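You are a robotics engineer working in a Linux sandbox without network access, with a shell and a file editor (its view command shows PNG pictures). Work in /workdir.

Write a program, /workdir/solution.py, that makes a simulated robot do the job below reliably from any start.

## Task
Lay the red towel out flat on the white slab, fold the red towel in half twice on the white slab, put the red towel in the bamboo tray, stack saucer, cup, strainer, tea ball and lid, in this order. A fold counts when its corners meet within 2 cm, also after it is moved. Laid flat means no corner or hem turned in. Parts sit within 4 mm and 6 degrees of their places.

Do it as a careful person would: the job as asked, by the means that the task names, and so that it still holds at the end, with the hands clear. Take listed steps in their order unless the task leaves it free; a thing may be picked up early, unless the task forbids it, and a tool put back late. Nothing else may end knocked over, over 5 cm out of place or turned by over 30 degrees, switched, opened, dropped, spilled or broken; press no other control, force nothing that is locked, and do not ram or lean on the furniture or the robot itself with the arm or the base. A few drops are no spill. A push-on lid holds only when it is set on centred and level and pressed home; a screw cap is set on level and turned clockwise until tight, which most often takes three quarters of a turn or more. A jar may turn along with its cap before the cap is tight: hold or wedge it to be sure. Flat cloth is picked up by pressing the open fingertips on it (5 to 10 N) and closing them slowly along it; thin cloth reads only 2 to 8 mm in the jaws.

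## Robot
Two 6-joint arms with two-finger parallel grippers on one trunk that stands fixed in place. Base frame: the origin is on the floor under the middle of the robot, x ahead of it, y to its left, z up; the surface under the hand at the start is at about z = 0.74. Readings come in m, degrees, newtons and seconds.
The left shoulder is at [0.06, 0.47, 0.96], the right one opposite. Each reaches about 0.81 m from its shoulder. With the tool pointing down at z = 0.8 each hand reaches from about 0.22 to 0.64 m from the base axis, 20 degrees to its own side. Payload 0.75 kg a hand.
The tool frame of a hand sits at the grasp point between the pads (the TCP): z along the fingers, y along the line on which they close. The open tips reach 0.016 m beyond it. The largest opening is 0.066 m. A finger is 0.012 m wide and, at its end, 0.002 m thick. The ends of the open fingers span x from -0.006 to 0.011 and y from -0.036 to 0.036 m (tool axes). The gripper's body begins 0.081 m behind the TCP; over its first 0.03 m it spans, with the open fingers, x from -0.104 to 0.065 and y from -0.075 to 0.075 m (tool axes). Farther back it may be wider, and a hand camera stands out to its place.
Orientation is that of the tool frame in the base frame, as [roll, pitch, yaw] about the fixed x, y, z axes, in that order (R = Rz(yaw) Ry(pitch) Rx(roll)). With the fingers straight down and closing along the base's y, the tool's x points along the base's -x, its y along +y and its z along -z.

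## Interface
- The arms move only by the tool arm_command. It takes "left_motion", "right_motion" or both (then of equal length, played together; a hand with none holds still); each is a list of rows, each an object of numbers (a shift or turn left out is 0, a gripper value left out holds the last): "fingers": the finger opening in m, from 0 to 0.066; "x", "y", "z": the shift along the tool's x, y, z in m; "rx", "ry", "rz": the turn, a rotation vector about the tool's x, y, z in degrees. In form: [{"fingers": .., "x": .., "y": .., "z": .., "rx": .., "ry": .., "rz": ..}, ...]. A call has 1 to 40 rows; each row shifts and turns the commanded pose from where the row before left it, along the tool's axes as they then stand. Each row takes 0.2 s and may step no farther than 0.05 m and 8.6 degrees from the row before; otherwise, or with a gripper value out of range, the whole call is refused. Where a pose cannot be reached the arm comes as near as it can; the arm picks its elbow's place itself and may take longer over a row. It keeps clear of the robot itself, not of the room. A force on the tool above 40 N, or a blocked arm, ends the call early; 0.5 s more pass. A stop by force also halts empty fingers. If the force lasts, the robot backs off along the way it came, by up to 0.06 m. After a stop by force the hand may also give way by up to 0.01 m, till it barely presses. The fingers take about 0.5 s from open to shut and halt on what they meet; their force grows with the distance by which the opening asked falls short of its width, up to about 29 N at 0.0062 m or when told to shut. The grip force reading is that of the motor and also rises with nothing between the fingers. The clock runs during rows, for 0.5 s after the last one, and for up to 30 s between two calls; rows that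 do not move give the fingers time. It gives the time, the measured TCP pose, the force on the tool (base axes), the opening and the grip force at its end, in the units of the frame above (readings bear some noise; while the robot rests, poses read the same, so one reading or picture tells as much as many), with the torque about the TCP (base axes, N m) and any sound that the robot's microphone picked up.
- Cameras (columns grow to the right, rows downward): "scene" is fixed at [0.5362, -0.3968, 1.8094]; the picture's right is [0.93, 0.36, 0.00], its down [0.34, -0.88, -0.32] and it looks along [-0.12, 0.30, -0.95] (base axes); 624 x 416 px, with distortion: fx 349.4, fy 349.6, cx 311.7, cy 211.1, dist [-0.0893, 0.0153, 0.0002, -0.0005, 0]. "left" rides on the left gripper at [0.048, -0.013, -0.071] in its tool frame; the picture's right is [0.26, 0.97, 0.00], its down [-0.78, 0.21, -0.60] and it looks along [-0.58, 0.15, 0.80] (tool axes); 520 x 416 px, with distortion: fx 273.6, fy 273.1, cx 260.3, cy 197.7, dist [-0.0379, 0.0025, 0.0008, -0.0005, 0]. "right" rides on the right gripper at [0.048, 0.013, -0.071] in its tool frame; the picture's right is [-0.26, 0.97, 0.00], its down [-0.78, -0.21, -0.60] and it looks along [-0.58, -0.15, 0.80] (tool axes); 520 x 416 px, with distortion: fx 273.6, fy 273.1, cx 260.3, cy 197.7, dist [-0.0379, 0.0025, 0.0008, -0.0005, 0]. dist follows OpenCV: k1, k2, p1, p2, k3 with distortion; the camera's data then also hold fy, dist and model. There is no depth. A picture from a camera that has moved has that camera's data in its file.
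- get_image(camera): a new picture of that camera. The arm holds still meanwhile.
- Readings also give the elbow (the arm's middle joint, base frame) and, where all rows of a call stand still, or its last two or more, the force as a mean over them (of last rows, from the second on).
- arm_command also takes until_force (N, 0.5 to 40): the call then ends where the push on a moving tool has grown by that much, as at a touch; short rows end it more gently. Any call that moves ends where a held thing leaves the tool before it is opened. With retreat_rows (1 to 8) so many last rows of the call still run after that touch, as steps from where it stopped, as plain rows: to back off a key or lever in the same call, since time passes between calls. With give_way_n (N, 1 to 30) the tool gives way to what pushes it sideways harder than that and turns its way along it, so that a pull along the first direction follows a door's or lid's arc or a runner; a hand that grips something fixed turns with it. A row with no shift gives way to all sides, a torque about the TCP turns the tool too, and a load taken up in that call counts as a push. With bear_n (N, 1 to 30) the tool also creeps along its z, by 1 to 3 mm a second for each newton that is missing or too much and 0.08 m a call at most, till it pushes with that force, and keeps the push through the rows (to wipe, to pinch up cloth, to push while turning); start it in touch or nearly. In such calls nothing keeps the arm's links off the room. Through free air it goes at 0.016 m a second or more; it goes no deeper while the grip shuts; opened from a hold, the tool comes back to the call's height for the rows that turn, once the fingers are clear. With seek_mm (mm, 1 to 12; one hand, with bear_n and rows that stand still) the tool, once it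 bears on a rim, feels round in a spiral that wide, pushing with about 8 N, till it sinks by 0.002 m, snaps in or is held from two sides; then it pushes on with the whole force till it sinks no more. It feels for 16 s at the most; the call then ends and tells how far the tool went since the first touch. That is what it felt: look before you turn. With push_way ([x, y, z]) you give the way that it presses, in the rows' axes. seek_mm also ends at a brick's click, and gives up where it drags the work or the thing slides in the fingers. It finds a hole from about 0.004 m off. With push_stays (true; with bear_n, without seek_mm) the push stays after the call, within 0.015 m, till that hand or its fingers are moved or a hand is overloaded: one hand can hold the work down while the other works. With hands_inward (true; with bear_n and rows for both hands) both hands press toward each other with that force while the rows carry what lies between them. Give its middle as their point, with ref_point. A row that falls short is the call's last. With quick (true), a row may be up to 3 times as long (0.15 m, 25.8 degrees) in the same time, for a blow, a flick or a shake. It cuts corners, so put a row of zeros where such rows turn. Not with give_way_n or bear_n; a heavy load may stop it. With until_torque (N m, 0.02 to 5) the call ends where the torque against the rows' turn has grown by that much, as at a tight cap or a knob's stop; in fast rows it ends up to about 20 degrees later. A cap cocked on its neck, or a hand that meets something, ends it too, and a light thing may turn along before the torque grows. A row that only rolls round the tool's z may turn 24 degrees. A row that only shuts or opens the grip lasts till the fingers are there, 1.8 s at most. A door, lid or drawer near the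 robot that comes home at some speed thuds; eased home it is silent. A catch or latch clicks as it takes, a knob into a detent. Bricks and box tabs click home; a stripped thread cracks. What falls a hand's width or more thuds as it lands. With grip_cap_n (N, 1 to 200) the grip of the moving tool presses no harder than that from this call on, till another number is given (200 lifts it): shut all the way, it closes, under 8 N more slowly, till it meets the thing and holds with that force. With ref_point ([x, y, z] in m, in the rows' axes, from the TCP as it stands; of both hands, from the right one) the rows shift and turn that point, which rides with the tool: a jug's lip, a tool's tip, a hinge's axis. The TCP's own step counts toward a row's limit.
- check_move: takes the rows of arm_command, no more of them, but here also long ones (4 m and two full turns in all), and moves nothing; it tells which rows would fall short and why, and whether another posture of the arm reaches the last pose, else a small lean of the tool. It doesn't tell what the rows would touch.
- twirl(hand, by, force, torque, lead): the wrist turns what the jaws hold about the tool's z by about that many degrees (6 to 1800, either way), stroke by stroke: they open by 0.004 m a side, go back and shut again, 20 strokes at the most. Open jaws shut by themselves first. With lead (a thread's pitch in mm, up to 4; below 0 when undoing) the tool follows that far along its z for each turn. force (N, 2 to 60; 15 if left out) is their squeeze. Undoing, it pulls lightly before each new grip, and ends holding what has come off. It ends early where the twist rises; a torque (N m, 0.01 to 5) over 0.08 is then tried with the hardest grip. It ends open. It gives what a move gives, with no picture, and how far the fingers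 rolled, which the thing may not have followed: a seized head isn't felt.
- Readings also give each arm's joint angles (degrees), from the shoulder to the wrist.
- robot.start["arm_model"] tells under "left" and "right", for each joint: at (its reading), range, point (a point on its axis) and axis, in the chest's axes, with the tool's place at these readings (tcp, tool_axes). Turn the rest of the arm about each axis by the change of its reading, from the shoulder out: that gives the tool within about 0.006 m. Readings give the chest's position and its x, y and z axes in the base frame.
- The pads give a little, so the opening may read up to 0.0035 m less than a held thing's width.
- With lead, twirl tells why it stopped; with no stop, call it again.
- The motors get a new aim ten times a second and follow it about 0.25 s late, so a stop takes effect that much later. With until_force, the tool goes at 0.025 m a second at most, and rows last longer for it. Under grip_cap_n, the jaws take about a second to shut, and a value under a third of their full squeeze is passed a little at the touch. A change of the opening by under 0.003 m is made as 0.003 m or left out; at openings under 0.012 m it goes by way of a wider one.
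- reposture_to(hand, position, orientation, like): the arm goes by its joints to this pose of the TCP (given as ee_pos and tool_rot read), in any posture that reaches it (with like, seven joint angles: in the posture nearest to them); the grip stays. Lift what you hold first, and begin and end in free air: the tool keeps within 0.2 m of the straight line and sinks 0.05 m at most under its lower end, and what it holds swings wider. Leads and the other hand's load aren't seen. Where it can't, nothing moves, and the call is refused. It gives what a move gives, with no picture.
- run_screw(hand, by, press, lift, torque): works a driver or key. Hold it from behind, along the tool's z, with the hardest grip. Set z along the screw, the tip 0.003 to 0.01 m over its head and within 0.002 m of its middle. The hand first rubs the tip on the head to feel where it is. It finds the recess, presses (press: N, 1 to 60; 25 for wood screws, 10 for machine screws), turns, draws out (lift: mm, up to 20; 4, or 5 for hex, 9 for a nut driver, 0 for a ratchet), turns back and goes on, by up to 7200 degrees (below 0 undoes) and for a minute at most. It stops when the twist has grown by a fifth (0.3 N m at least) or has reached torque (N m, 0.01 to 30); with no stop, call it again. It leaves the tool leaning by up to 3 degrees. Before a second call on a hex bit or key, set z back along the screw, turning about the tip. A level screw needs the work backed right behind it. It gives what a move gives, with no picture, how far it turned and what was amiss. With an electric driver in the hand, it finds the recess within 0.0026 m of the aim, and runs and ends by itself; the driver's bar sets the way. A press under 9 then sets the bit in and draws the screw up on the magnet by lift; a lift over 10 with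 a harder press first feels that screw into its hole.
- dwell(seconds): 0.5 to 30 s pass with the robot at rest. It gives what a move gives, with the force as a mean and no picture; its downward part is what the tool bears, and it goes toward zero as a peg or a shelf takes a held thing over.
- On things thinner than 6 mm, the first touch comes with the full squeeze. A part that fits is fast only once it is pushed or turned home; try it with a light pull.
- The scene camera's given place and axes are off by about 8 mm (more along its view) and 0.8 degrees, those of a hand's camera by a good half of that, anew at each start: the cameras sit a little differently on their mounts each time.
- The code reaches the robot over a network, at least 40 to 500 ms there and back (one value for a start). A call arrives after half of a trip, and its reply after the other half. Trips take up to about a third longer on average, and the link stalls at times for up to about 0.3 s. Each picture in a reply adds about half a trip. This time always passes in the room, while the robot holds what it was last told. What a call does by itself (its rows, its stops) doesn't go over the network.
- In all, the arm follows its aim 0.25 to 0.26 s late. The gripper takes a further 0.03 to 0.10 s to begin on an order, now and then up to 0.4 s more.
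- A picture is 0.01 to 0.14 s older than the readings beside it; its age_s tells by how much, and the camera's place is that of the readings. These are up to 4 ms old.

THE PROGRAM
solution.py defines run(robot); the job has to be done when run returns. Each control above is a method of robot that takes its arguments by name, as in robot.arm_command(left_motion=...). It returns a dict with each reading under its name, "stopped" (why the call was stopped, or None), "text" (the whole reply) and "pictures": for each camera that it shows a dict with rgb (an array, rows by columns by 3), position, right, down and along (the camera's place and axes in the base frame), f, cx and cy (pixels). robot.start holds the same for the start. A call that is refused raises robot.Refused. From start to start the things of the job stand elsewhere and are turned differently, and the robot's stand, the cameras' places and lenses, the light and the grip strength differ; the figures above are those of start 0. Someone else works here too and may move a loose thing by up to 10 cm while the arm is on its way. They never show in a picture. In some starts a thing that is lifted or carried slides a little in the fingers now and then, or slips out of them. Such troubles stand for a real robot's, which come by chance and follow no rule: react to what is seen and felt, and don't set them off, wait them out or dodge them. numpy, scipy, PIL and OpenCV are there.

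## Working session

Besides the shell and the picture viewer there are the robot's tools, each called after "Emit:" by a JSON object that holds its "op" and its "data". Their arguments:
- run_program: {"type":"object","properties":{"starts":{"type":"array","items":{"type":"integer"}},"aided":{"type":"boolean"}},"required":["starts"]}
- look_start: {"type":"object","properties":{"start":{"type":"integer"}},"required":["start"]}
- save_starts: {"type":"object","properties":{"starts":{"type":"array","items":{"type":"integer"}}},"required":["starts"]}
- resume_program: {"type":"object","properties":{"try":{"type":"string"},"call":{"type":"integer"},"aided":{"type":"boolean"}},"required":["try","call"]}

Start 0 reads:
clock: 0.0
left_ee_pos: [0.3419, 0.2399, 1.0752]
left_tool_rot: [179.3, -0.8, 179.9]
left_ft_force: [0.5, -0.3, -0.6]
left_wrist_torque: [-0.04, -0.04, -0.01]
left_finger_gap: 0.066
left_grip_force: 0.2
left_joint angles: [39.2, 1.6, 0.0, 85.2, 0.0, 94.2, 39.1]
left_elbow: [0.1131, 0.4269, 1.2581]
right_ee_pos: [0.2826, -0.0553, 1.0872]
right_tool_rot: [-179.1, -0.5, -179.7]
right_ft_force: [0.9, 0.1, 0.0]
right_wrist_torque: [-0.02, -0.02, 0.03]
right_finger_gap: 0.066
right_grip_force: 0.0
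right_joint angles: [61.7, 26.3, 0.0, 47.3, 0.1, 107.4, 61.4]
right_elbow: [0.1478, -0.306, 1.2021]
chest position: [0.0, 0.0002, 0.96]
chest axes: [[1.0, 0.0, 0.0], [0.0, 1.0, 0.0], [0.0, 0.0, 1.0]]
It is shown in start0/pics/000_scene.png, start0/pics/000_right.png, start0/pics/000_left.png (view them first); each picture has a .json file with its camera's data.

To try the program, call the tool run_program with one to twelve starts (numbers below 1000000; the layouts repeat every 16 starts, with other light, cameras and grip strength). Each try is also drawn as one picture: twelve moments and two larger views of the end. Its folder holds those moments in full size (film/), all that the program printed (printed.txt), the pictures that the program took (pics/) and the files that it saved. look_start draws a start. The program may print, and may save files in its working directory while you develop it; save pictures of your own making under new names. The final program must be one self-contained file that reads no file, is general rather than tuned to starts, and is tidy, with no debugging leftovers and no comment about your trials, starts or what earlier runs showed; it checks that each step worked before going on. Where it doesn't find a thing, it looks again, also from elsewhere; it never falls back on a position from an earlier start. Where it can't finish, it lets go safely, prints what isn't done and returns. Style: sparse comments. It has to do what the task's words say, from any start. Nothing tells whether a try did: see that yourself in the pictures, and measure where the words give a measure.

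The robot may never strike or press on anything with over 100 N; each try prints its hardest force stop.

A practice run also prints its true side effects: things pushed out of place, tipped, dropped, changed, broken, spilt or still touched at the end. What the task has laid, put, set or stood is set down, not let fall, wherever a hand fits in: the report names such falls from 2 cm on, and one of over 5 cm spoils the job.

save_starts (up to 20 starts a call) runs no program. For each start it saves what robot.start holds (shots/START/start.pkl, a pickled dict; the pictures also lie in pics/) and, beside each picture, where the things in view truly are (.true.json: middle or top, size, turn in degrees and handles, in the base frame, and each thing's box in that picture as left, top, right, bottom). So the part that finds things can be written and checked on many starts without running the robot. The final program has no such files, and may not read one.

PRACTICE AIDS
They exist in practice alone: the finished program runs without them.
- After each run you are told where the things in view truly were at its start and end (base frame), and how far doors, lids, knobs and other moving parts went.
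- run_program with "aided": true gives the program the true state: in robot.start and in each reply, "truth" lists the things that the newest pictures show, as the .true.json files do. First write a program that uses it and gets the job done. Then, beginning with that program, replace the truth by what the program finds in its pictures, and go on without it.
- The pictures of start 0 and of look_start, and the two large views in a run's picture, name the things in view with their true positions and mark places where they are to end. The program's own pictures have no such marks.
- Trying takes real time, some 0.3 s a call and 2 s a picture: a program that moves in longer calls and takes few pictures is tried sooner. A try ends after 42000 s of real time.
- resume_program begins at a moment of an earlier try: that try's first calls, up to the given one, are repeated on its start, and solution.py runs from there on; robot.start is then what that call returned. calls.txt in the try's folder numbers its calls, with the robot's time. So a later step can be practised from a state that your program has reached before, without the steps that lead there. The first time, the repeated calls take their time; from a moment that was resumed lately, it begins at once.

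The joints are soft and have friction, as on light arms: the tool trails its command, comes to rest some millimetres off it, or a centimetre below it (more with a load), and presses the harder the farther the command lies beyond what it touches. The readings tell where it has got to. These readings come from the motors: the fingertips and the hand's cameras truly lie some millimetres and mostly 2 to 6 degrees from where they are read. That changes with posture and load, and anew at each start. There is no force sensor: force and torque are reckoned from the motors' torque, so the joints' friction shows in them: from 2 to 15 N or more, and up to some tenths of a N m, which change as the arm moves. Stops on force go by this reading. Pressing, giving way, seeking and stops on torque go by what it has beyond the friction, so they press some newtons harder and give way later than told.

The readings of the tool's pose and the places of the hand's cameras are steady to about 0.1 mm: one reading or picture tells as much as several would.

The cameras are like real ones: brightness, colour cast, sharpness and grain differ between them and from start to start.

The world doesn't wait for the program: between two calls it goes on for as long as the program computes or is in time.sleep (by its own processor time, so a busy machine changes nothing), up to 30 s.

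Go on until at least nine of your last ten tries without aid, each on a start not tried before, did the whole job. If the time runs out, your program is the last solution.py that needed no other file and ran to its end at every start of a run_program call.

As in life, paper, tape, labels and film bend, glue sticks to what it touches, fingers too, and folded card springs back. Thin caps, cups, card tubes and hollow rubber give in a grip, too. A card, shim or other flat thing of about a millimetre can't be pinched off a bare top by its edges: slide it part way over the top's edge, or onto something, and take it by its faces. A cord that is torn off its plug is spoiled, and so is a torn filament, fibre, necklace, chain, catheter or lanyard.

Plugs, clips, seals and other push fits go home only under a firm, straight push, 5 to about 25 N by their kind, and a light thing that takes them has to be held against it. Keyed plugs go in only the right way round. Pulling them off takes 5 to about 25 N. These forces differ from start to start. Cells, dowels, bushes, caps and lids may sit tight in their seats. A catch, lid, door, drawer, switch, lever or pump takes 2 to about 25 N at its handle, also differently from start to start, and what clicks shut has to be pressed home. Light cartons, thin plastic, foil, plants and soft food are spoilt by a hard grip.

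```bash
cd /workdir; ls -laR . | head -50; cat start0/pics/*.json; nproc; free -g; python3 -c "import cv2, scipy, numpy; print(cv2.__version__, scipy.__version__, numpy.__version__)"; python3 --version
```

```text
.:
total 16
drwxr-xr-x  4 agent agent 4096 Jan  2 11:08 .
drwxr-xr-x 22 root  root  4096 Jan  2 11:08 ..
drwxr-xr-x  2 agent agent 4096 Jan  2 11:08 pics
drwxr-xr-x  3 agent agent 4096 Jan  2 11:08 start0

./pics:
total 8
drwxr-xr-x 2 agent agent 4096 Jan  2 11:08 .
drwxr-xr-x 4 agent agent 4096 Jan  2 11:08 ..

./start0:
total 12
drwxr-xr-x 3 agent agent 4096 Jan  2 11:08 .
drwxr-xr-x 4 agent agent 4096 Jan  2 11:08 ..
drwxr-xr-x 2 agent agent 4096 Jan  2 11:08 pics

./start0/pics:
total 988
drwxr-xr-x 2 agent agent   4096 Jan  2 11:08 .
drwxr-xr-x 3 agent agent   4096 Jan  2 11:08 ..
-rw-r--r-- 1 agent agent    274 Jan  1  1970 000_left.json
-rw-r--r-- 1 agent agent 265770 Jan  1  1970 000_left.png
-rw-r--r-- 1 agent agent    278 Jan  1  1970 000_right.json
-rw-r--r-- 1 agent agent 321285 Jan  1  1970 000_right.png
-rw-r--r-- 1 agent agent    276 Jan  1  1970 000_scene.json
-rw-r--r-- 1 agent agent 400486 Jan  1  1970 000_scene.png
{"position": [0.2945, 0.226, 1.1467], "right": [-0.2543, 0.967, 0.0139], "down": [0.7827, 0.1973, 0.5903], "along": [0.568, 0.1611, -0.8071], "f": 273.6, "cx": 260.3, "cy": 197.7, "fy": 273.1, "dist": [-0.0379, 0.0025, 0.0008, -0.0005, 0], "model": "radial", "age_s": 0.019}{"position": [0.235, -0.0414, 1.1592], "right": [0.2515, 0.9677, -0.0166], "down": [0.7808, -0.1927, 0.5943], "along": [0.572, -0.1625, -0.8041], "f": 273.6, "cx": 260.3, "cy": 197.7, "fy": 273.1, "dist": [-0.0379, 0.0025, 0.0008, -0.0005, 0], "model": "radial", "age_s": 0.021}{"position": [0.5362, -0.3968, 1.8094], "right": [0.9313, 0.3642, 0.0], "down": [0.3446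, -0.8813, -0.3232], "along": [-0.1177, 0.301, -0.9463], "f": 349.4, "cx": 311.7, "cy": 211.1, "fy": 349.6, "dist": [-0.0893, 0.0153, 0.0002, -0.0005, 0], "model": "radial", "age_s": 0.022}2
               total        used        free      shared  buff/cache   available
Mem:               3           0           3           0           0           3
Swap:              0           0           0
4.12.0 1.16.1 2.3.5
Python 3.13.15
```

View /workdir/start0/pics/000_scene.png

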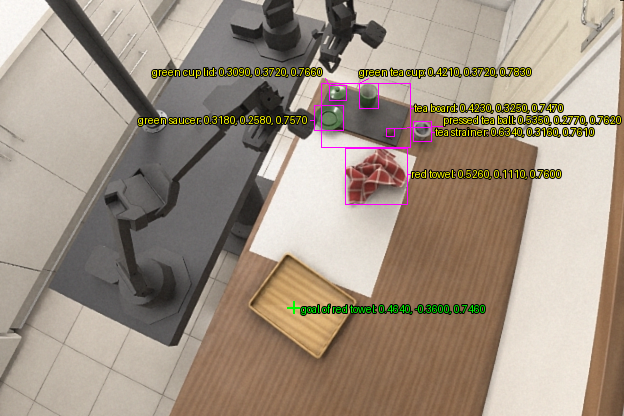

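View /workdir/start0/pics/000_right.png

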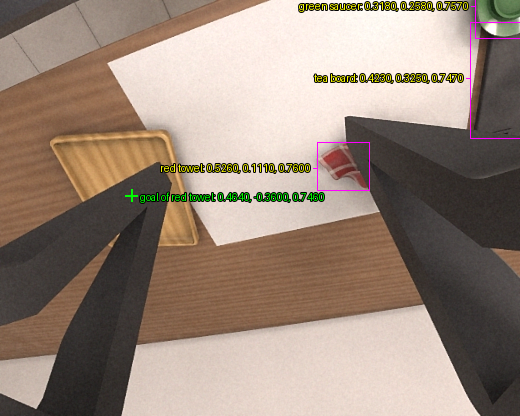

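View /workdir/start0/pics/000_left.png

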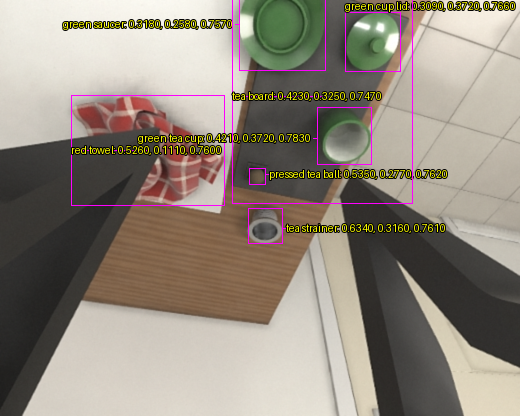

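Emit:
{"op": "save_starts", "data": {"starts": [0,1,2,3,4,5,6,7,8,9,10,11,12,13,14,15]}}

```text
shots/0: start.pkl, pics/000_scene.true.json, pics/000_right.true.json, pics/000_left.true.json
shots/1: start.pkl, pics/000_scene.true.json, pics/000_right.true.json, pics/000_left.true.json
shots/2: start.pkl, pics/000_scene.true.json, pics/000_right.true.json, pics/000_left.true.json
shots/3: start.pkl, pics/000_scene.true.json, pics/000_right.true.json, pics/000_left.true.json
shots/4: start.pkl, pics/000_scene.true.json, pics/000_right.true.json, pics/000_left.true.json
shots/5: start.pkl, pics/000_scene.true.json, pics/000_right.true.json, pics/000_left.true.json
shots/6: start.pkl, pics/000_scene.true.json, pics/000_right.true.json, pics/000_left.true.json
shots/7: start.pkl, pics/000_scene.true.json, pics/000_right.true.json, pics/000_left.true.json
shots/8: start.pkl, pics/000_scene.true.json, pics/000_right.true.json, pics/000_left.true.json
shots/9: start.pkl, pics/000_scene.true.json, pics/000_right.true.json, pics/000_left.true.json
shots/10: start.pkl, pics/000_scene.true.json, pics/000_right.true.json, pics/000_left.true.json
shots/11: start.pkl, pics/000_scene.true.json, pics/000_right.true.json, pics/000_left.true.json
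shots/12: start.pkl, pics/000_scene.true.json, pics/000_right.true.json, pics/000_left.true.json
shots/13: start.pkl, pics/000_scene.true.json, pics/000_right.true.json, pics/000_left.true.json
shots/14: start.pkl, pics/000_scene.true.json, pics/000_right.true.json, pics/000_left.true.json
shots/15: start.pkl, pics/000_scene.true.json, pics/000_right.true.json, pics/000_left.true.json
```

```bash
cd /workdir; ls shots/0 shots/0/pics; cat shots/0/pics/000_scene.true.json; echo; python3 -c "
import pickle,pprint
d=pickle.load(open('shots/0/start.pkl','rb'))
for k,v in d.items():
    if k=='pictures':
        for c,p in v.items():
            print(c,{a:(b.shape if a=='rgb' else b) for a,b in p.items()})
    else: print(k, repr(v))
"
```

```text
shots/0:
pics
start.pkl

shots/0/pics:
000_left.json
000_left.png
000_left.true.json
000_right.json
000_right.png
000_right.true.json
000_scene.json
000_scene.png
000_scene.true.json
{"time_s": 0.0, "things": [{"name": "red towel", "centre": [0.526, 0.111, 0.76], "corners": [[0.439, 0.085, 0.78], [0.489, -0.015, 0.741], [0.639, 0.139, 0.749], [0.536, 0.218, 0.743]], "top_z": 0.803, "own_corners": [[0.582, 0.207, 0.742], [0.473, 0.121, 0.741], [0.503, -0.007, 0.741], [0.597, 0.148, 0.744]], "lies_open": 0.25, "box": [345, 148, 407, 204]}, {"name": "white slab", "top": [0.448, -0.02, 0.74], "size": [0.5, 0.4], "yaw": -90.0}, {"name": "towel tray", "top": [0.464, -0.36, 0.746], "size": [0.186, 0.246], "yaw": -104.0}, {"name": "green saucer", "centre": [0.318, 0.258, 0.757], "size": [0.102, 0.102, 0.014], "yaw": -25.0, "tilt": 0, "foot_top_z": [0.75, 0.764], "box": [314, 105, 343, 130]}, {"name": "green tea cup", "centre": [0.421, 0.372, 0.783], "size": [0.062, 0.062, 0.066], "yaw": -90.0, "tilt": 0, "foot_top_z": [0.75, 0.816], "box":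 [359, 83, 378, 108]}, {"name": "tea strainer", "centre": [0.634, 0.316, 0.761], "size": [0.063, 0.063, 0.043], "yaw": 72.0, "tilt": 0, "foot_top_z": [0.74, 0.783], "box": [413, 121, 431, 141]}, {"name": "pressed tea ball", "centre": [0.535, 0.277, 0.762], "size": [0.026, 0.026, 0.026], "yaw": -91.0, "tilt": 13, "foot_top_z": [0.745, 0.779], "box": [386, 128, 394, 136]}, {"name": "green cup lid", "centre": [0.309, 0.372, 0.766], "size": [0.064, 0.064, 0.033], "yaw": 86.0, "tilt": 0, "foot_top_z": [0.75, 0.783], "box": [329, 85, 346, 100]}, {"name": "tea board", "centre": [0.423, 0.325, 0.747], "size": [0.17, 0.3, 0.015], "yaw": -90.0, "tilt": 0, "foot_top_z": [0.74, 0.755], "box": [321, 83, 410, 147]}]}
stopped None
text 'clock: 0.0\nleft_ee_pos: [0.3419, 0.2399, 1.0752]\nleft_tool_rot: [179.3, -0.8, 179.9]\nleft_ft_force: [0.5, -0.3, -0.6]\nleft_wrist_torque: [-0.04, -0.04, -0.01]\nleft_finger_gap: 0.066\nleft_grip_force: 0.2\nleft_joint angles: [39.2, 1.6, 0.0, 85.2, 0.0, 94.2, 39.1]\nleft_elbow: [0.1131, 0.4269, 1.2581]\nright_ee_pos: [0.2826, -0.0553, 1.0872]\nright_tool_rot: [-179.1, -0.5, -179.7]\nright_ft_force: [0.9, 0.1, 0.0]\nright_wrist_torque: [-0.02, -0.02, 0.03]\nright_finger_gap: 0.066\nright_grip_force: 0.0\nright_joint angles: [61.7, 26.3, 0.0, 47.3, 0.1, 107.4, 61.4]\nright_elbow: [0.1478, -0.306, 1.2021]\nchest position: [0.0, 0.0002, 0.96]\nchest axes: [[1.0, 0.0, 0.0], [0.0, 1.0, 0.0], [0.0, 0.0, 1.0]]'
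clock 0.0
left_ee_pos [0.3419, 0.2399, 1.0752]
left_tool_rot [179.3, -0.8, 179.9]
left_ft_force [0.5, -0.3, -0.6]
left_wrist_torque [-0.04, -0.04, -0.01]
left_finger_gap 0.066
left_grip_force 0.2
left_joint angles [39.2, 1.6, 0.0, 85.2, 0.0, 94.2, 39.1]
left_elbow [0.1131, 0.4269, 1.2581]
right_ee_pos [0.2826, -0.0553, 1.0872]
right_tool_rot [-179.1, -0.5, -179.7]
right_ft_force [0.9, 0.1, 0.0]
right_wrist_torque [-0.02, -0.02, 0.03]
right_finger_gap 0.066
right_grip_force 0.0
right_joint angles [61.7, 26.3, 0.0, 47.3, 0.1, 107.4, 61.4]
right_elbow [0.1478, -0.306, 1.2021]
chest position [0.0, 0.0002, 0.96]
chest axes [[1.0, 0.0, 0.0], [0.0, 1.0, 0.0], [0.0, 0.0, 1.0]]
scene {'position': array([ 0.5362, -0.3968,  1.8094]), 'right': array([0.9313, 0.3642, 0.    ]), 'down': array([ 0.3446, -0.8813, -0.3232]), 'along': array([-0.1177,  0.301 , -0.9463]), 'f': 349.4, 'cx': 311.7, 'cy': 211.1, 'fy': 349.6, 'dist': array([-0.0893,  0.0153,  0.0002, -0.0005,  0.    ]), 'model': 'radial', 'age_s': 0.022, 'rgb': (416, 624, 3)}
right {'position': array([ 0.235 , -0.0414,  1.1592]), 'right': array([ 0.2515,  0.9677, -0.0166]), 'down': array([ 0.7808, -0.1927,  0.5943]), 'along': array([ 0.572 , -0.1625, -0.8041]), 'f': 273.6, 'cx': 260.3, 'cy': 197.7, 'fy': 273.1, 'dist': array([-0.0379,  0.0025,  0.0008, -0.0005,  0.    ]), 'model': 'radial', 'age_s': 0.021, 'rgb': (416, 520, 3)}
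left {'position': array([0.2945, 0.226 , 1.1467]), 'right': array([-0.2543,  0.967 ,  0.0139]), 'down': array([0.7827, 0.1973, 0.5903]), 'along': array([ 0.568 ,  0.1611, -0.8071]), 'f': 273.6, 'cx': 260.3, 'cy': 197.7, 'fy': 273.1, 'dist': array([-0.0379,  0.0025,  0.0008, -0.0005,  0.    ]), 'model': 'radial', 'age_s': 0.019, 'rgb': (416, 520, 3)}
arm_model {'left': {'at': [39.23, 1.61, 0.0, 85.22, 0.0, 94.23, 39.06], 'range': [[-175.0, 175.0], [-104.0, 70.0], [0.0, 0.0], [2.0, 178.0], [-175.0, 175.0], [-105.0, 126.0], [-175.0, 175.0]], 'point': [[0.06, 0.47, -0.0481], [0.06, 0.47, 0.0], [0.06, 0.47, 0.0], [0.1126, 0.427, 0.2982], [0.2673, 0.3007, 0.3093], [0.3446, 0.2376, 0.3148], [0.3431, 0.2388, 0.2101]], 'axis': [[0.0, 0.0, -1.0], [0.6325, 0.7746, 0.0], [0.0, 0.0, 0.0], [0.6325, 0.7746, 0.0], [-0.7734, 0.6315, -0.0554], [0.6325, 0.7746, 0.0], [0.0142, -0.0116, 0.9998]], 'slides': [False, False, False, False, False, False, False], 'tcp': [0.3419, 0.2399, 0.1151], 'tool_axes': [[-0.9999, 0.0021, 0.0135], [0.0022, 0.9999, 0.0116], [-0.0134, 0.0116, -0.9998]]}, 'right': {'at': [61.72, 26.34, 0.0, 47.33, 0.09, 107.39, 61.45], 'range': [[-175.0, 175.0], [-104.0, 70.0], [0.0, 0.0], [2.0, 178.0], [-175.0, 175.0], [-105.0, 126.0], [-175.0, 175.0]], 'point': [[0.06, -0.47, -0.048], [0.06, -0.47, 0.0], [0.06, -0.47, 0.0], [0.1483, -0.3058, 0.2424], [0.2393, -0.1368, 0.2987], [0.2847, -0.0522, 0.3268], [0.2837, -0.0539, 0.2221]], 'axis': [[0.0, 0.0, 1.0], [-0.8807, 0.4737, 0.0], [0.0, 0.0, 0.0], [-0.8807, 0.4737, 0.0], [0.4546, 0.8451, 0.2812], [-0.8809, 0.4733, 0.0015], [-0.0101, -0.0156, -0.9998]], 'slides': [False, False, False, False, False, False, False], 'tcp': [0.2828, -0.0553, 0.1271], 'tool_axes': [[-0.9999, -0.0044, 0.0094], [-0.0046, 0.9999, -0.0155], [-0.0093, -0.0156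, -0.9998]]}}
```

```bash
cd /workdir; mkdir -p v; python3 -c "
import pickle,cv2,numpy as np
ims=[]
for s in range(16):
    d=pickle.load(open(f'shots/{s}/start.pkl','rb'))
    im=d['pictures']['scene']['rgb'][:,:,::-1].copy()
    cv2.putText(im,str(s),(5,25),0,0.9,(0,0,255),2)
    ims.append(im)
for k in range(2):
    a=ims[k*8:k*8+8]+[np.zeros_like(ims[0])]
    cv2.imwrite(f'v/scenes{k}.png',np.vstack([np.hstack(a[i*3:i*3+3]) for i in range(3)]))
"
```

```text
(no output)
```

View /workdir/v/scenes0.png

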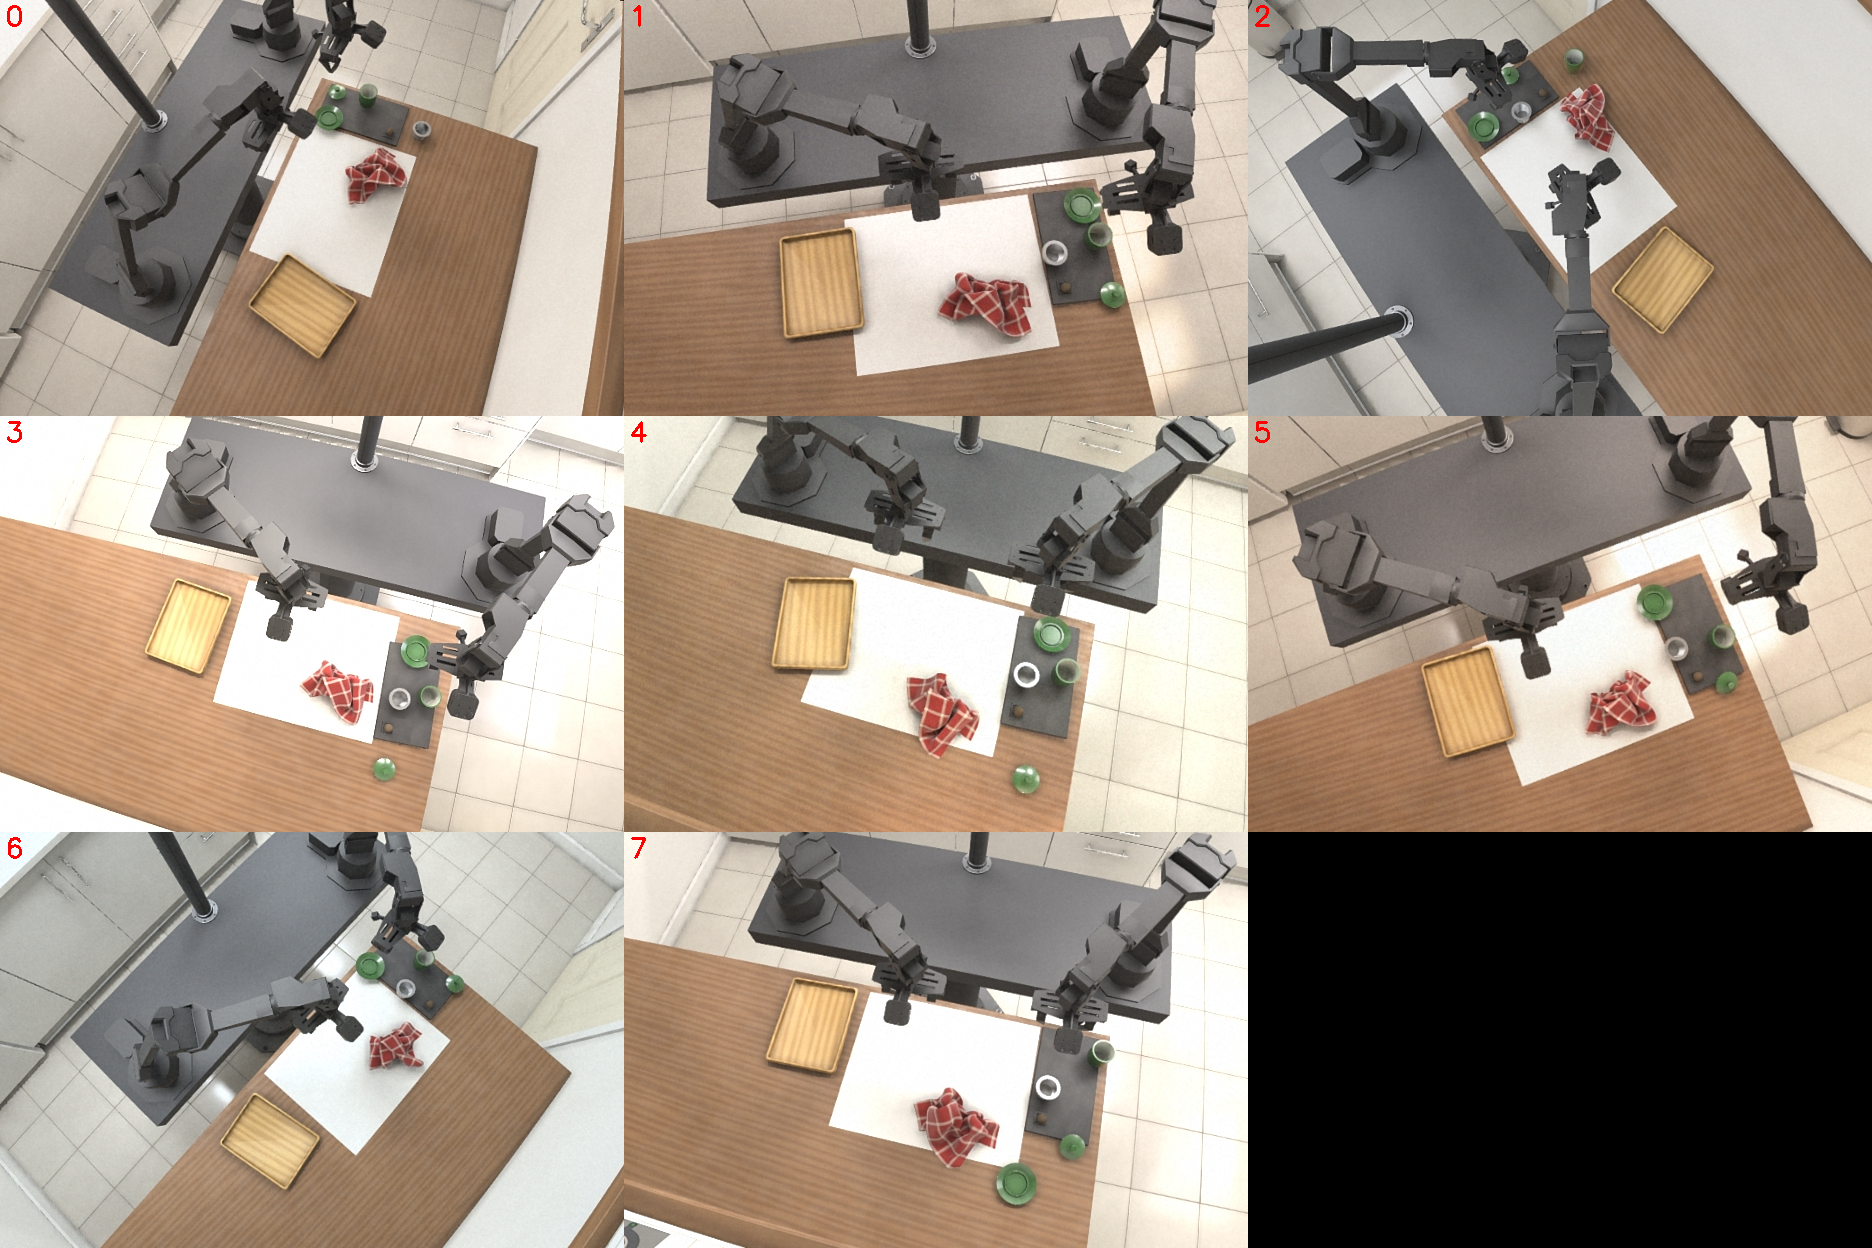

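View /workdir/v/scenes1.png

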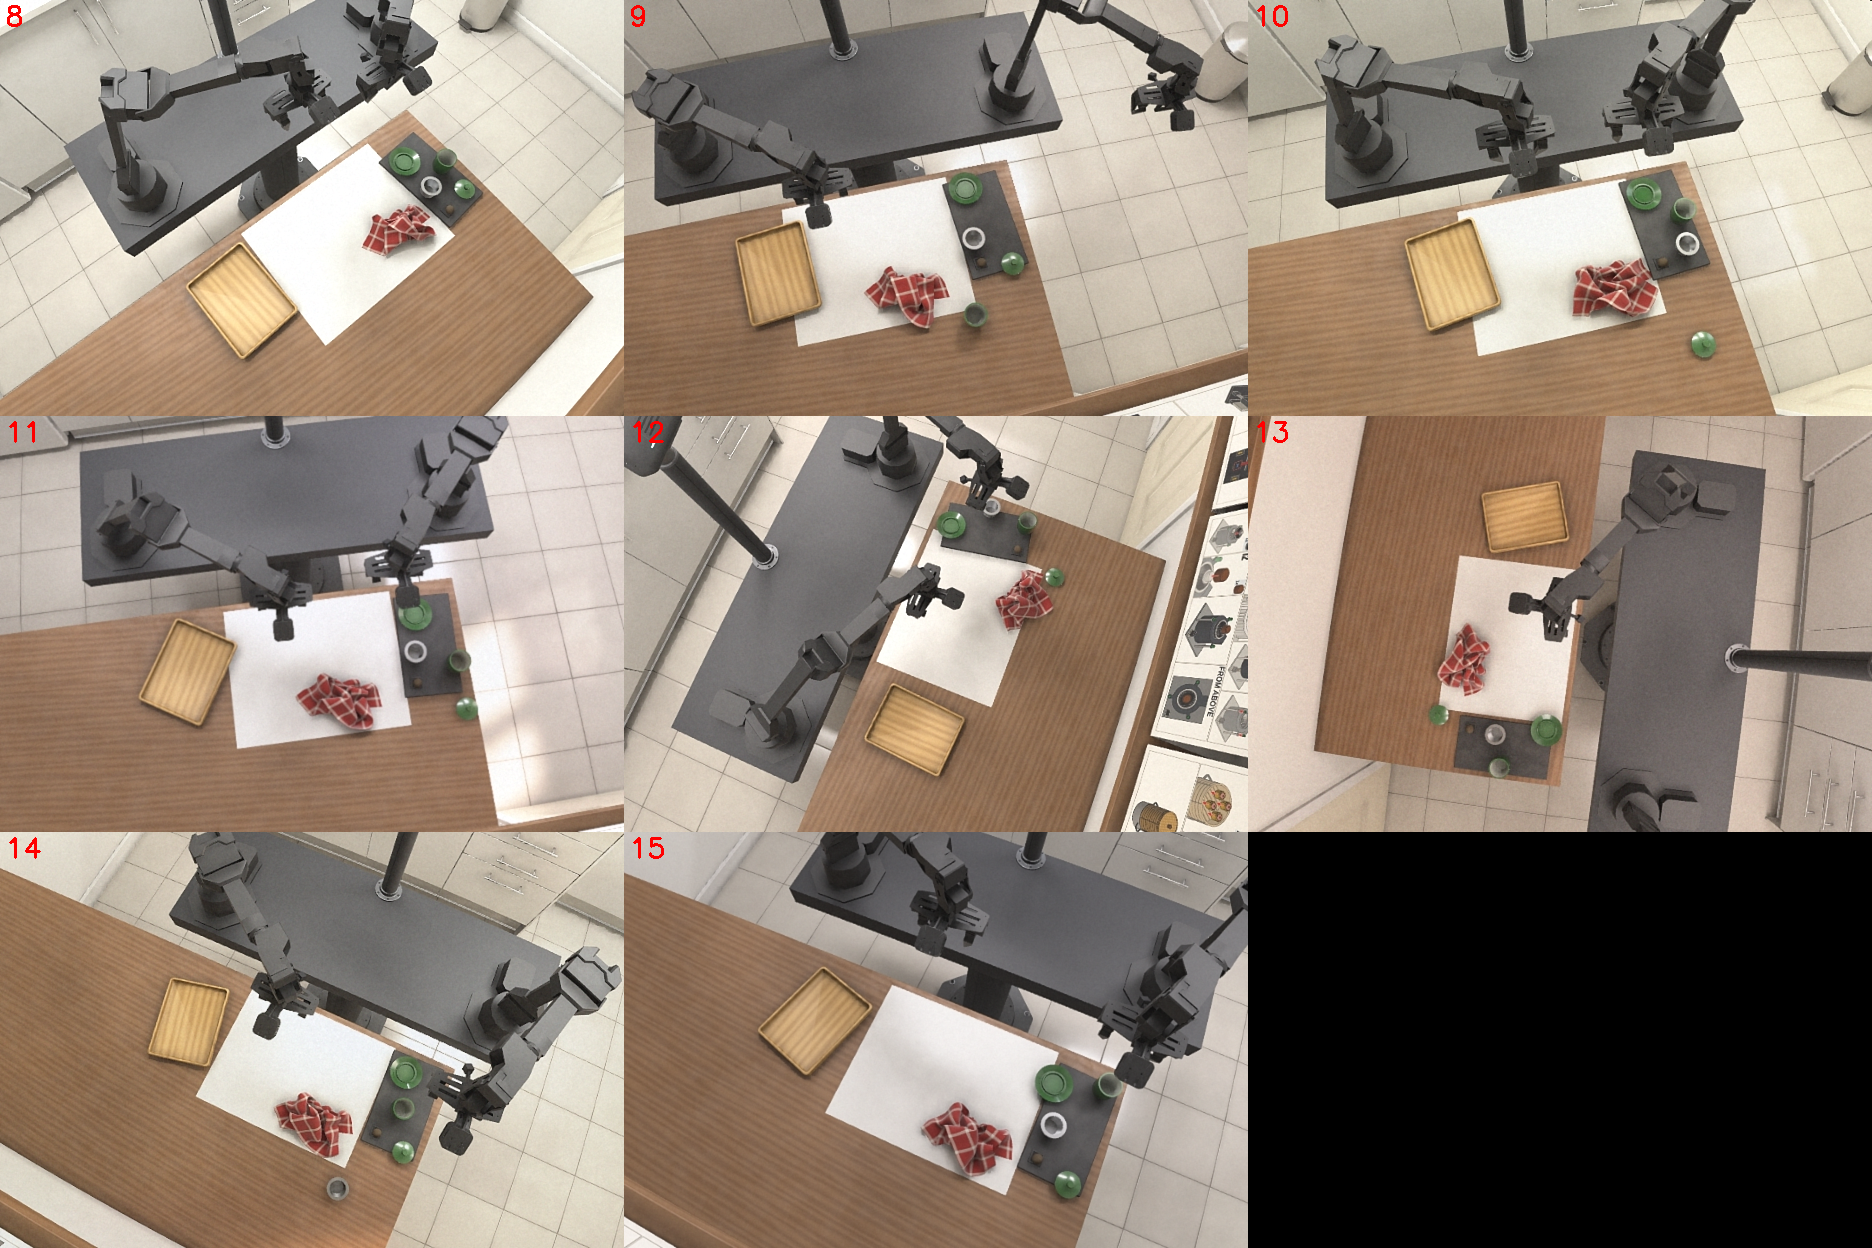

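```bash
cd /workdir; python3 -c "
import json,pickle
for s in range(16):
    t=json.load(open(f'shots/{s}/pics/000_scene.true.json'))['things']
    d=pickle.load(open(f'shots/{s}/start.pkl','rb'))
    print('---',s,d['left_ee_pos'],d['right_ee_pos'],d['pictures']['scene']['position'],d['pictures']['scene']['f'],d['arm_model']['left']['point'][1],d['arm_model']['right']['point'][1])
    for o in t:
        if 'towel'==o['name'][-5:]: print('  ',o['name'],o['centre'],o['top_z'],o['lies_open'],o['own_corners'])
        else: print('  ',o['name'],o.get('centre',o.get('top')),o['size'],o['yaw'],o.get('tilt',''))
"
```

```text
--- 0 [0.3419, 0.2399, 1.0752] [0.2826, -0.0553, 1.0872] [ 0.5362 -0.3968  1.8094] 349.4 [0.06, 0.47, 0.0] [0.06, -0.47, 0.0]
   red towel [0.526, 0.111, 0.76] 0.803 0.25 [[0.582, 0.207, 0.742], [0.473, 0.121, 0.741], [0.503, -0.007, 0.741], [0.597, 0.148, 0.744]]
   white slab [0.448, -0.02, 0.74] [0.5, 0.4] -90.0 
   towel tray [0.464, -0.36, 0.746] [0.186, 0.246] -104.0 
   green saucer [0.318, 0.258, 0.757] [0.102, 0.102, 0.014] -25.0 0
   green tea cup [0.421, 0.372, 0.783] [0.062, 0.062, 0.066] -90.0 0
   tea strainer [0.634, 0.316, 0.761] [0.063, 0.063, 0.043] 72.0 0
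   pressed tea ball [0.535, 0.277, 0.762] [0.026, 0.026, 0.026] -91.0 13
   green cup lid [0.309, 0.372, 0.766] [0.064, 0.064, 0.033] 86.0 0
   tea board [0.423, 0.325, 0.747] [0.17, 0.3, 0.015] -90.0 0
--- 1 [0.4039, 0.331, 1.0623] [0.2854, -0.0384, 1.0377] [ 0.6164 -0.0517  1.8223] 422.8 [0.06, 0.47, 0.0] [0.06, -0.47, 0.0]
   red towel [0.51, 0.071, 0.762] 0.81 0.24 [[0.546, 0.179, 0.742], [0.462, 0.063, 0.741], [0.536, -0.044, 0.741], [0.604, 0.169, 0.741]]
   white slab [0.448, -0.02, 0.74] [0.5, 0.4] -90.0 
   towel tray [0.408, -0.339, 0.746] [0.186, 0.246] -89.0 
   green saucer [0.306, 0.364, 0.757] [0.102, 0.102, 0.014] -4.0 0
   green tea cup [0.402, 0.37, 0.783] [0.062, 0.062, 0.066] -92.0 0
   tea strainer [0.427, 0.254, 0.771] [0.063, 0.063, 0.043] -108.0 0
   pressed tea ball [0.512, 0.271, 0.762] [0.026, 0.026, 0.026] -94.0 13
   green cup lid [0.548, 0.386, 0.766] [0.064, 0.064, 0.033] 112.0 0
   tea board [0.402, 0.323, 0.747] [0.17, 0.3, 0.015] -92.0 0
   bamboo tray [0.408, -0.339, 0.751] [0.2, 0.26, 0.022] -89.0 0
--- 2 [0.3616, 0.3035, 0.9881] [0.3487, -0.0474, 0.9879] [ 0.2295 -0.1602  1.8884] 372.7 [0.06, 0.47, 0.0] [0.06, -0.47, 0.0]
   red towel [0.595, 0.174, 0.762] 0.807 0.23 [[0.614, 0.284, 0.742], [0.545, 0.157, 0.741], [0.584, 0.044, 0.741], [0.68, 0.236, 0.741]]
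   white slab [0.448, 0.03, 0.74] [0.5, 0.4] -90.0 
   towel tray [0.466, -0.365, 0.746] [0.186, 0.246] -78.0 
   green saucer [0.314, 0.348, 0.757] [0.102, 0.102, 0.014] -168.0 0
   green tea cup [0.676, 0.348, 0.773] [0.062, 0.062, 0.066] 108.0 0
   tea strainer [0.435, 0.305, 0.771] [0.063, 0.063, 0.043] 163.0 0
   pressed tea ball [0.535, 0.327, 0.762] [0.026, 0.026, 0.026] -91.0 13
   green cup lid [0.483, 0.446, 0.766] [0.064, 0.064, 0.033] 3.0 0
   tea board [0.423, 0.375, 0.747] [0.17, 0.3, 0.015] -90.0 0
   bamboo tray [0.466, -0.365, 0.751] [0.2, 0.26, 0.022] -78.0 0
--- 3 [0.4112, 0.3048, 1.0638] [0.345, -0.0709, 1.0313] [0.5391 0.0287 1.8563] 360.6 [0.06, 0.47, 0.0] [0.06, -0.47, 0.0]
   red towel [0.507, 0.099, 0.762] 0.809 0.22 [[0.529, 0.206, 0.741], [0.463, 0.086, 0.741], [0.537, -0.018, 0.741], [0.594, 0.161, 0.741]]
   white slab [0.448, -0.02, 0.74] [0.5, 0.4] -90.0 
   towel tray [0.44, -0.411, 0.746] [0.186, 0.246] -95.0 
   green saucer [0.344, 0.3, 0.757] [0.102, 0.102, 0.014] -163.0 0
   green tea cup [0.472, 0.354, 0.783] [0.062, 0.062, 0.066] -87.0 0
   tea strainer [0.499, 0.272, 0.771] [0.063, 0.063, 0.043] 15.0 0
   pressed tea ball [0.59, 0.265, 0.762] [0.026, 0.026, 0.026] -89.0 13
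   green cup lid [0.71, 0.282, 0.756] [0.064, 0.064, 0.033] -15.0 0
   tea board [0.476, 0.307, 0.747] [0.17, 0.3, 0.015] -87.0 0
--- 4 [0.3314, 0.2545, 1.052] [0.2868, -0.0264, 1.0392] [0.7505 0.1439 1.7647] 403.8 [0.06, 0.47, 0.0] [0.06, -0.47, 0.0]
   red towel [0.569, 0.129, 0.764] 0.812 0.22 [[0.626, 0.22, 0.741], [0.52, 0.125, 0.741], [0.514, 0.022, 0.741], [0.688, 0.154, 0.741]]
   white slab [0.448, 0.03, 0.74] [0.5, 0.4] -90.0 
   towel tray [0.437, -0.258, 0.746] [0.186, 0.246] -76.0 
   green saucer [0.302, 0.361, 0.757] [0.102, 0.102, 0.014] 94.0 0
   green tea cup [0.408, 0.405, 0.783] [0.062, 0.062, 0.066] -88.0 0
   tea strainer [0.439, 0.311, 0.771] [0.063, 0.063, 0.043] -88.0 0
   pressed tea ball [0.526, 0.315, 0.762] [0.026, 0.026, 0.026] -89.0 13
   green cup lid [0.678, 0.369, 0.756] [0.064, 0.064, 0.033] -109.0 0
   tea board [0.412, 0.358, 0.747] [0.17, 0.3, 0.015] -88.0 0
   bamboo tray [0.437, -0.258, 0.751] [0.2, 0.26, 0.022] -76.0 0
--- 5 [0.429, 0.3435, 1.0493] [0.3381, -0.0974, 1.0124] [ 0.4782 -0.0728  1.8343] 400.0 [0.06, 0.47, 0.0] [0.06, -0.47, 0.0]
   red towel [0.585, 0.047, 0.761] 0.803 0.2 [[0.565, 0.155, 0.741], [0.541, 0.019, 0.742], [0.63, -0.052, 0.741], [0.652, 0.103, 0.741]]
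   white slab [0.498, -0.02, 0.74] [0.5, 0.4] -90.0 
   towel tray [0.433, -0.326, 0.746] [0.186, 0.246] -94.0 
   green saucer [0.365, 0.244, 0.757] [0.102, 0.102, 0.014] 48.0 0
   green tea cup [0.52, 0.365, 0.783] [0.062, 0.062, 0.066] -104.0 0
   tea strainer [0.504, 0.241, 0.771] [0.063, 0.063, 0.043] 36.0 0
   pressed tea ball [0.596, 0.276, 0.762] [0.026, 0.026, 0.026] -91.0 13
   green cup lid [0.645, 0.346, 0.763] [0.064, 0.064, 0.033] -104.0 23
   tea board [0.484, 0.323, 0.747] [0.17, 0.3, 0.015] -90.0 0
   bamboo tray [0.433, -0.326, 0.751] [0.2, 0.26, 0.022] -94.0 0
--- 6 [0.3562, 0.2171, 1.048] [0.3477, -0.0559, 1.0258] [ 0.4884 -0.2222  1.8903] 351.7 [0.06, 0.47, 0.0] [0.06, -0.47, 0.0]
   red towel [0.565, 0.076, 0.762] 0.815 0.19 [[0.61, 0.183, 0.741], [0.508, 0.082, 0.742], [0.561, -0.024, 0.741], [0.677, 0.101, 0.749]]
   white slab [0.498, -0.02, 0.74] [0.5, 0.4] -90.0 
   towel tray [0.459, -0.415, 0.746] [0.186, 0.246] -82.0 
   green saucer [0.325, 0.243, 0.757] [0.102, 0.102, 0.014] 113.0 0
   green tea cup [0.451, 0.369, 0.783] [0.062, 0.062, 0.066] -90.0 0
   tea strainer [0.469, 0.25, 0.771] [0.063, 0.063, 0.043] -160.0 0
   pressed tea ball [0.565, 0.274, 0.762] [0.026, 0.026, 0.026] -92.0 13
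   green cup lid [0.586, 0.392, 0.766] [0.064, 0.064, 0.033] -164.0 0
   tea board [0.453, 0.322, 0.747] [0.17, 0.3, 0.015] -90.0 0
--- 7 [0.3417, 0.2818, 0.9902] [0.3486, -0.0481, 0.9846] [0.7556 0.1047 1.8425] 427.8 [0.06, 0.47, 0.0] [0.06, -0.47, 0.0]
   red towel [0.567, 0.102, 0.761] 0.82 0.25 [[0.609, 0.216, 0.742], [0.519, 0.11, 0.741], [0.555, -0.01, 0.741], [0.668, 0.121, 0.741]]
   white slab [0.448, 0.03, 0.74] [0.5, 0.4] -90.0 
   towel tray [0.386, -0.348, 0.746] [0.186, 0.246] -88.0 
   green saucer [0.681, 0.282, 0.747] [0.102, 0.102, 0.014] -93.0 0
   green tea cup [0.311, 0.442, 0.783] [0.062, 0.062, 0.066] 166.0 0
   tea strainer [0.433, 0.316, 0.771] [0.063, 0.063, 0.043] 85.0 0
   pressed tea ball [0.51, 0.318, 0.762] [0.026, 0.026, 0.026] -92.0 13
   green cup lid [0.565, 0.407, 0.762] [0.064, 0.064, 0.033] -7.0 18
   tea board [0.399, 0.367, 0.747] [0.17, 0.3, 0.015] -91.0 0
   bamboo tray [0.386, -0.348, 0.751] [0.2, 0.26, 0.022] -88.0 0
--- 8 [0.3225, 0.1447, 1.0532] [0.2767, -0.0801, 1.0777] [ 0.6762 -0.3573  1.7811] 366.7 [0.06, 0.47, 0.0] [0.06, -0.47, 0.0]
   red towel [0.578, 0.054, 0.761] 0.807 0.19 [[0.61, 0.162, 0.741], [0.527, 0.043, 0.741], [0.551, -0.066, 0.741], [0.642, 0.112, 0.741]]
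   white slab [0.498, -0.07, 0.74] [0.5, 0.4] -90.0 
   towel tray [0.457, -0.425, 0.746] [0.186, 0.246] -86.0 
   green saucer [0.426, 0.22, 0.757] [0.102, 0.102, 0.014] -86.0 0
   green tea cup [0.51, 0.302, 0.783] [0.062, 0.062, 0.066] -86.0 0
   tea strainer [0.544, 0.209, 0.771] [0.063, 0.063, 0.043] -86.0 0
   pressed tea ball [0.631, 0.216, 0.762] [0.026, 0.026, 0.026] -87.0 13
   green cup lid [0.612, 0.305, 0.766] [0.064, 0.064, 0.033] -86.0 0
   tea board [0.515, 0.255, 0.747] [0.17, 0.3, 0.015] -86.0 0
--- 9 [0.2719, 0.7635, 0.9935] [0.339, -0.0937, 0.9867] [0.7239 0.0789 1.9324] 431.3 [0.06, 0.47, 0.0] [0.06, -0.47, 0.0]
   red towel [0.563, 0.052, 0.76] 0.802 0.22 [[0.603, 0.163, 0.741], [0.512, 0.047, 0.741], [0.54, -0.07, 0.741], [0.663, 0.089, 0.741]]
   white slab [0.448, -0.02, 0.74] [0.5, 0.4] -90.0 
   towel tray [0.435, -0.298, 0.746] [0.186, 0.246] -84.0 
   green saucer [0.303, 0.278, 0.757] [0.102, 0.102, 0.014] -137.0 0
   green tea cup [0.668, 0.216, 0.773] [0.062, 0.062, 0.066] -141.0 0
   tea strainer [0.464, 0.261, 0.771] [0.063, 0.063, 0.043] 169.0 0
   pressed tea ball [0.53, 0.27, 0.762] [0.026, 0.026, 0.026] -87.0 13
   green cup lid [0.551, 0.357, 0.766] [0.064, 0.064, 0.033] -88.0 0
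   bamboo tray [0.435, -0.298, 0.751] [0.2, 0.26, 0.022] -84.0 0
--- 10 [0.3048, 0.1797, 1.0798] [0.2793, -0.0727, 1.0497] [ 0.7017 -0.0848  1.7961] 396.6 [0.06, 0.47, 0.0] [0.06, -0.47, 0.0]
   red towel [0.554, 0.105, 0.76] 0.808 0.27 [[0.548, 0.225, 0.74], [0.489, 0.09, 0.741], [0.607, 0.009, 0.741], [0.583, 0.228, 0.741]]
   white slab [0.448, -0.02, 0.74] [0.5, 0.4] -90.0 
   towel tray [0.421, -0.305, 0.746] [0.186, 0.246] -81.0 
   green saucer [0.315, 0.262, 0.758] [0.102, 0.102, 0.014] -87.0 0
   green tea cup [0.4, 0.342, 0.783] [0.062, 0.062, 0.066] -87.0 0
   tea strainer [0.49, 0.325, 0.772] [0.063, 0.063, 0.043] -34.0 0
   pressed tea ball [0.52, 0.254, 0.763] [0.026, 0.026, 0.026] -97.0 12
   green cup lid [0.747, 0.298, 0.756] [0.064, 0.064, 0.033] -51.0 0
   tea board [0.405, 0.295, 0.748] [0.17, 0.3, 0.015] -87.0 0
   bamboo tray [0.421, -0.305, 0.751] [0.2, 0.26, 0.022] -81.0 0
--- 11 [0.3454, 0.2349, 1.0524] [0.3505, -0.0336, 0.9576] [ 0.705  -0.0254  2.2311] 517.4 [0.06, 0.47, 0.0] [0.06, -0.47, 0.0]
   red towel [0.598, 0.093, 0.761] 0.814 0.24 [[0.636, 0.204, 0.742], [0.543, 0.086, 0.741], [0.574, -0.04, 0.741], [0.655, 0.157, 0.741]]
   white slab [0.498, 0.03, 0.74] [0.5, 0.4] -90.0 
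   towel tray [0.462, -0.335, 0.746] [0.186, 0.246] -120.0 
   green saucer [0.381, 0.341, 0.757] [0.102, 0.102, 0.014] -93.0 0
   green tea cup [0.542, 0.432, 0.783] [0.062, 0.062, 0.066] -154.0 0
   tea strainer [0.497, 0.316, 0.771] [0.063, 0.063, 0.043] -93.0 0
   pressed tea ball [0.584, 0.312, 0.762] [0.026, 0.026, 0.026] -94.0 13
   green cup lid [0.676, 0.446, 0.756] [0.064, 0.064, 0.033] -137.0 0
   tea board [0.474, 0.365, 0.747] [0.17, 0.3, 0.015] -93.0 0
   bamboo tray [0.462, -0.335, 0.751] [0.2, 0.26, 0.022] -120.0 0
--- 12 [0.3924, 0.3365, 1.0545] [0.3523, 0.0176, 0.9612] [ 0.5143 -0.2843  2.1908] 450.7 [0.06, 0.47, 0.0] [0.06, -0.47, 0.0]
   red towel [0.618, 0.201, 0.761] 0.822 0.23 [[0.659, 0.314, 0.742], [0.565, 0.208, 0.742], [0.622, 0.094, 0.741], [0.7, 0.2, 0.741]]
   white slab [0.448, 0.08, 0.74] [0.5, 0.4] -90.0 
   towel tray [0.447, -0.323, 0.746] [0.186, 0.246] -94.0 
   green saucer [0.302, 0.358, 0.757] [0.102, 0.102, 0.014] 30.0 0
   green tea cup [0.543, 0.446, 0.783] [0.062, 0.062, 0.066] 84.0 0
   tea strainer [0.41, 0.458, 0.771] [0.063, 0.063, 0.043] 114.0 0
   pressed tea ball [0.546, 0.358, 0.762] [0.026, 0.026, 0.026] -81.0 13
   green cup lid [0.697, 0.316, 0.756] [0.064, 0.064, 0.033] -29.0 0
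   tea board [0.427, 0.386, 0.747] [0.17, 0.3, 0.015] -80.0 0
   bamboo tray [0.447, -0.323, 0.751] [0.2, 0.26, 0.022] -94.0 0
--- 13 [0.2523, 0.7759, 0.9731] [0.3486, -0.0504, 1.0108] [0.3399 0.0351 2.0554] 410.2 [0.06, 0.47, 0.0] [0.06, -0.47, 0.0]
   red towel [0.619, 0.117, 0.763] 0.814 0.22 [[0.618, 0.231, 0.741], [0.567, 0.093, 0.742], [0.647, 0.005, 0.741], [0.64, 0.204, 0.741]]
   white slab [0.498, 0.03, 0.74] [0.5, 0.4] -90.0 
   towel tray [0.5, -0.37, 0.746] [0.186, 0.246] -73.0 
   green saucer [0.343, 0.299, 0.757] [0.102, 0.102, 0.014] 68.0 0
   green tea cup [0.471, 0.422, 0.783] [0.062, 0.062, 0.066] -90.0 0
   tea strainer [0.498, 0.327, 0.771] [0.063, 0.063, 0.043] -90.0 0
   pressed tea ball [0.585, 0.327, 0.762] [0.026, 0.026, 0.026] -91.0 13
   green cup lid [0.692, 0.3, 0.756] [0.064, 0.064, 0.033] 114.0 0
   bamboo tray [0.5, -0.37, 0.751] [0.2, 0.26, 0.022] -73.0 0
--- 14 [0.4049, 0.33, 1.0888] [0.3419, -0.0856, 1.0182] [0.5905 0.0748 1.8648] 371.9 [0.06, 0.47, 0.0] [0.06, -0.47, 0.0]
   red towel [0.556, 0.089, 0.761] 0.812 0.25 [[0.548, 0.211, 0.742], [0.506, 0.069, 0.741], [0.584, -0.026, 0.741], [0.62, 0.194, 0.741]]
   white slab [0.448, -0.02, 0.74] [0.5, 0.4] -90.0 
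   towel tray [0.449, -0.399, 0.746] [0.186, 0.246] -77.0 
   green saucer [0.31, 0.285, 0.757] [0.102, 0.102, 0.014] -88.0 0
   green tea cup [0.424, 0.307, 0.783] [0.062, 0.062, 0.066] -13.0 0
   tea strainer [0.705, 0.229, 0.761] [0.063, 0.063, 0.043] 41.0 0
   pressed tea ball [0.515, 0.273, 0.762] [0.026, 0.026, 0.026] -89.0 13
   green cup lid [0.534, 0.367, 0.766] [0.064, 0.064, 0.033] 127.0 0
   tea board [0.401, 0.316, 0.747] [0.17, 0.3, 0.015] -88.0 0
   bamboo tray [0.449, -0.399, 0.751] [0.2, 0.26, 0.022] -77.0 0
--- 15 [0.3738, 0.3359, 1.0837] [0.2816, -0.0616, 1.0614] [0.7471 0.116  1.8421] 431.2 [0.06, 0.47, 0.0] [0.06, -0.47, 0.0]
   red towel [0.603, 0.144, 0.762] 0.815 0.22 [[0.613, 0.263, 0.742], [0.553, 0.135, 0.741], [0.634, 0.024, 0.741], [0.643, 0.227, 0.741]]
   white slab [0.498, 0.03, 0.74] [0.5, 0.4] -90.0 
   towel tray [0.483, -0.364, 0.746] [0.186, 0.246] -106.0 
   green saucer [0.391, 0.292, 0.757] [0.102, 0.102, 0.014] 84.0 0
   green tea cup [0.355, 0.416, 0.783] [0.062, 0.062, 0.066] -65.0 0
   tea strainer [0.501, 0.321, 0.771] [0.063, 0.063, 0.043] -92.0 0
   pressed tea ball [0.588, 0.318, 0.762] [0.026, 0.026, 0.026] -94.0 13
   green cup lid [0.616, 0.409, 0.766] [0.064, 0.064, 0.033] 90.0 0
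   tea board [0.478, 0.37, 0.747] [0.17, 0.3, 0.015] -92.0 0
```

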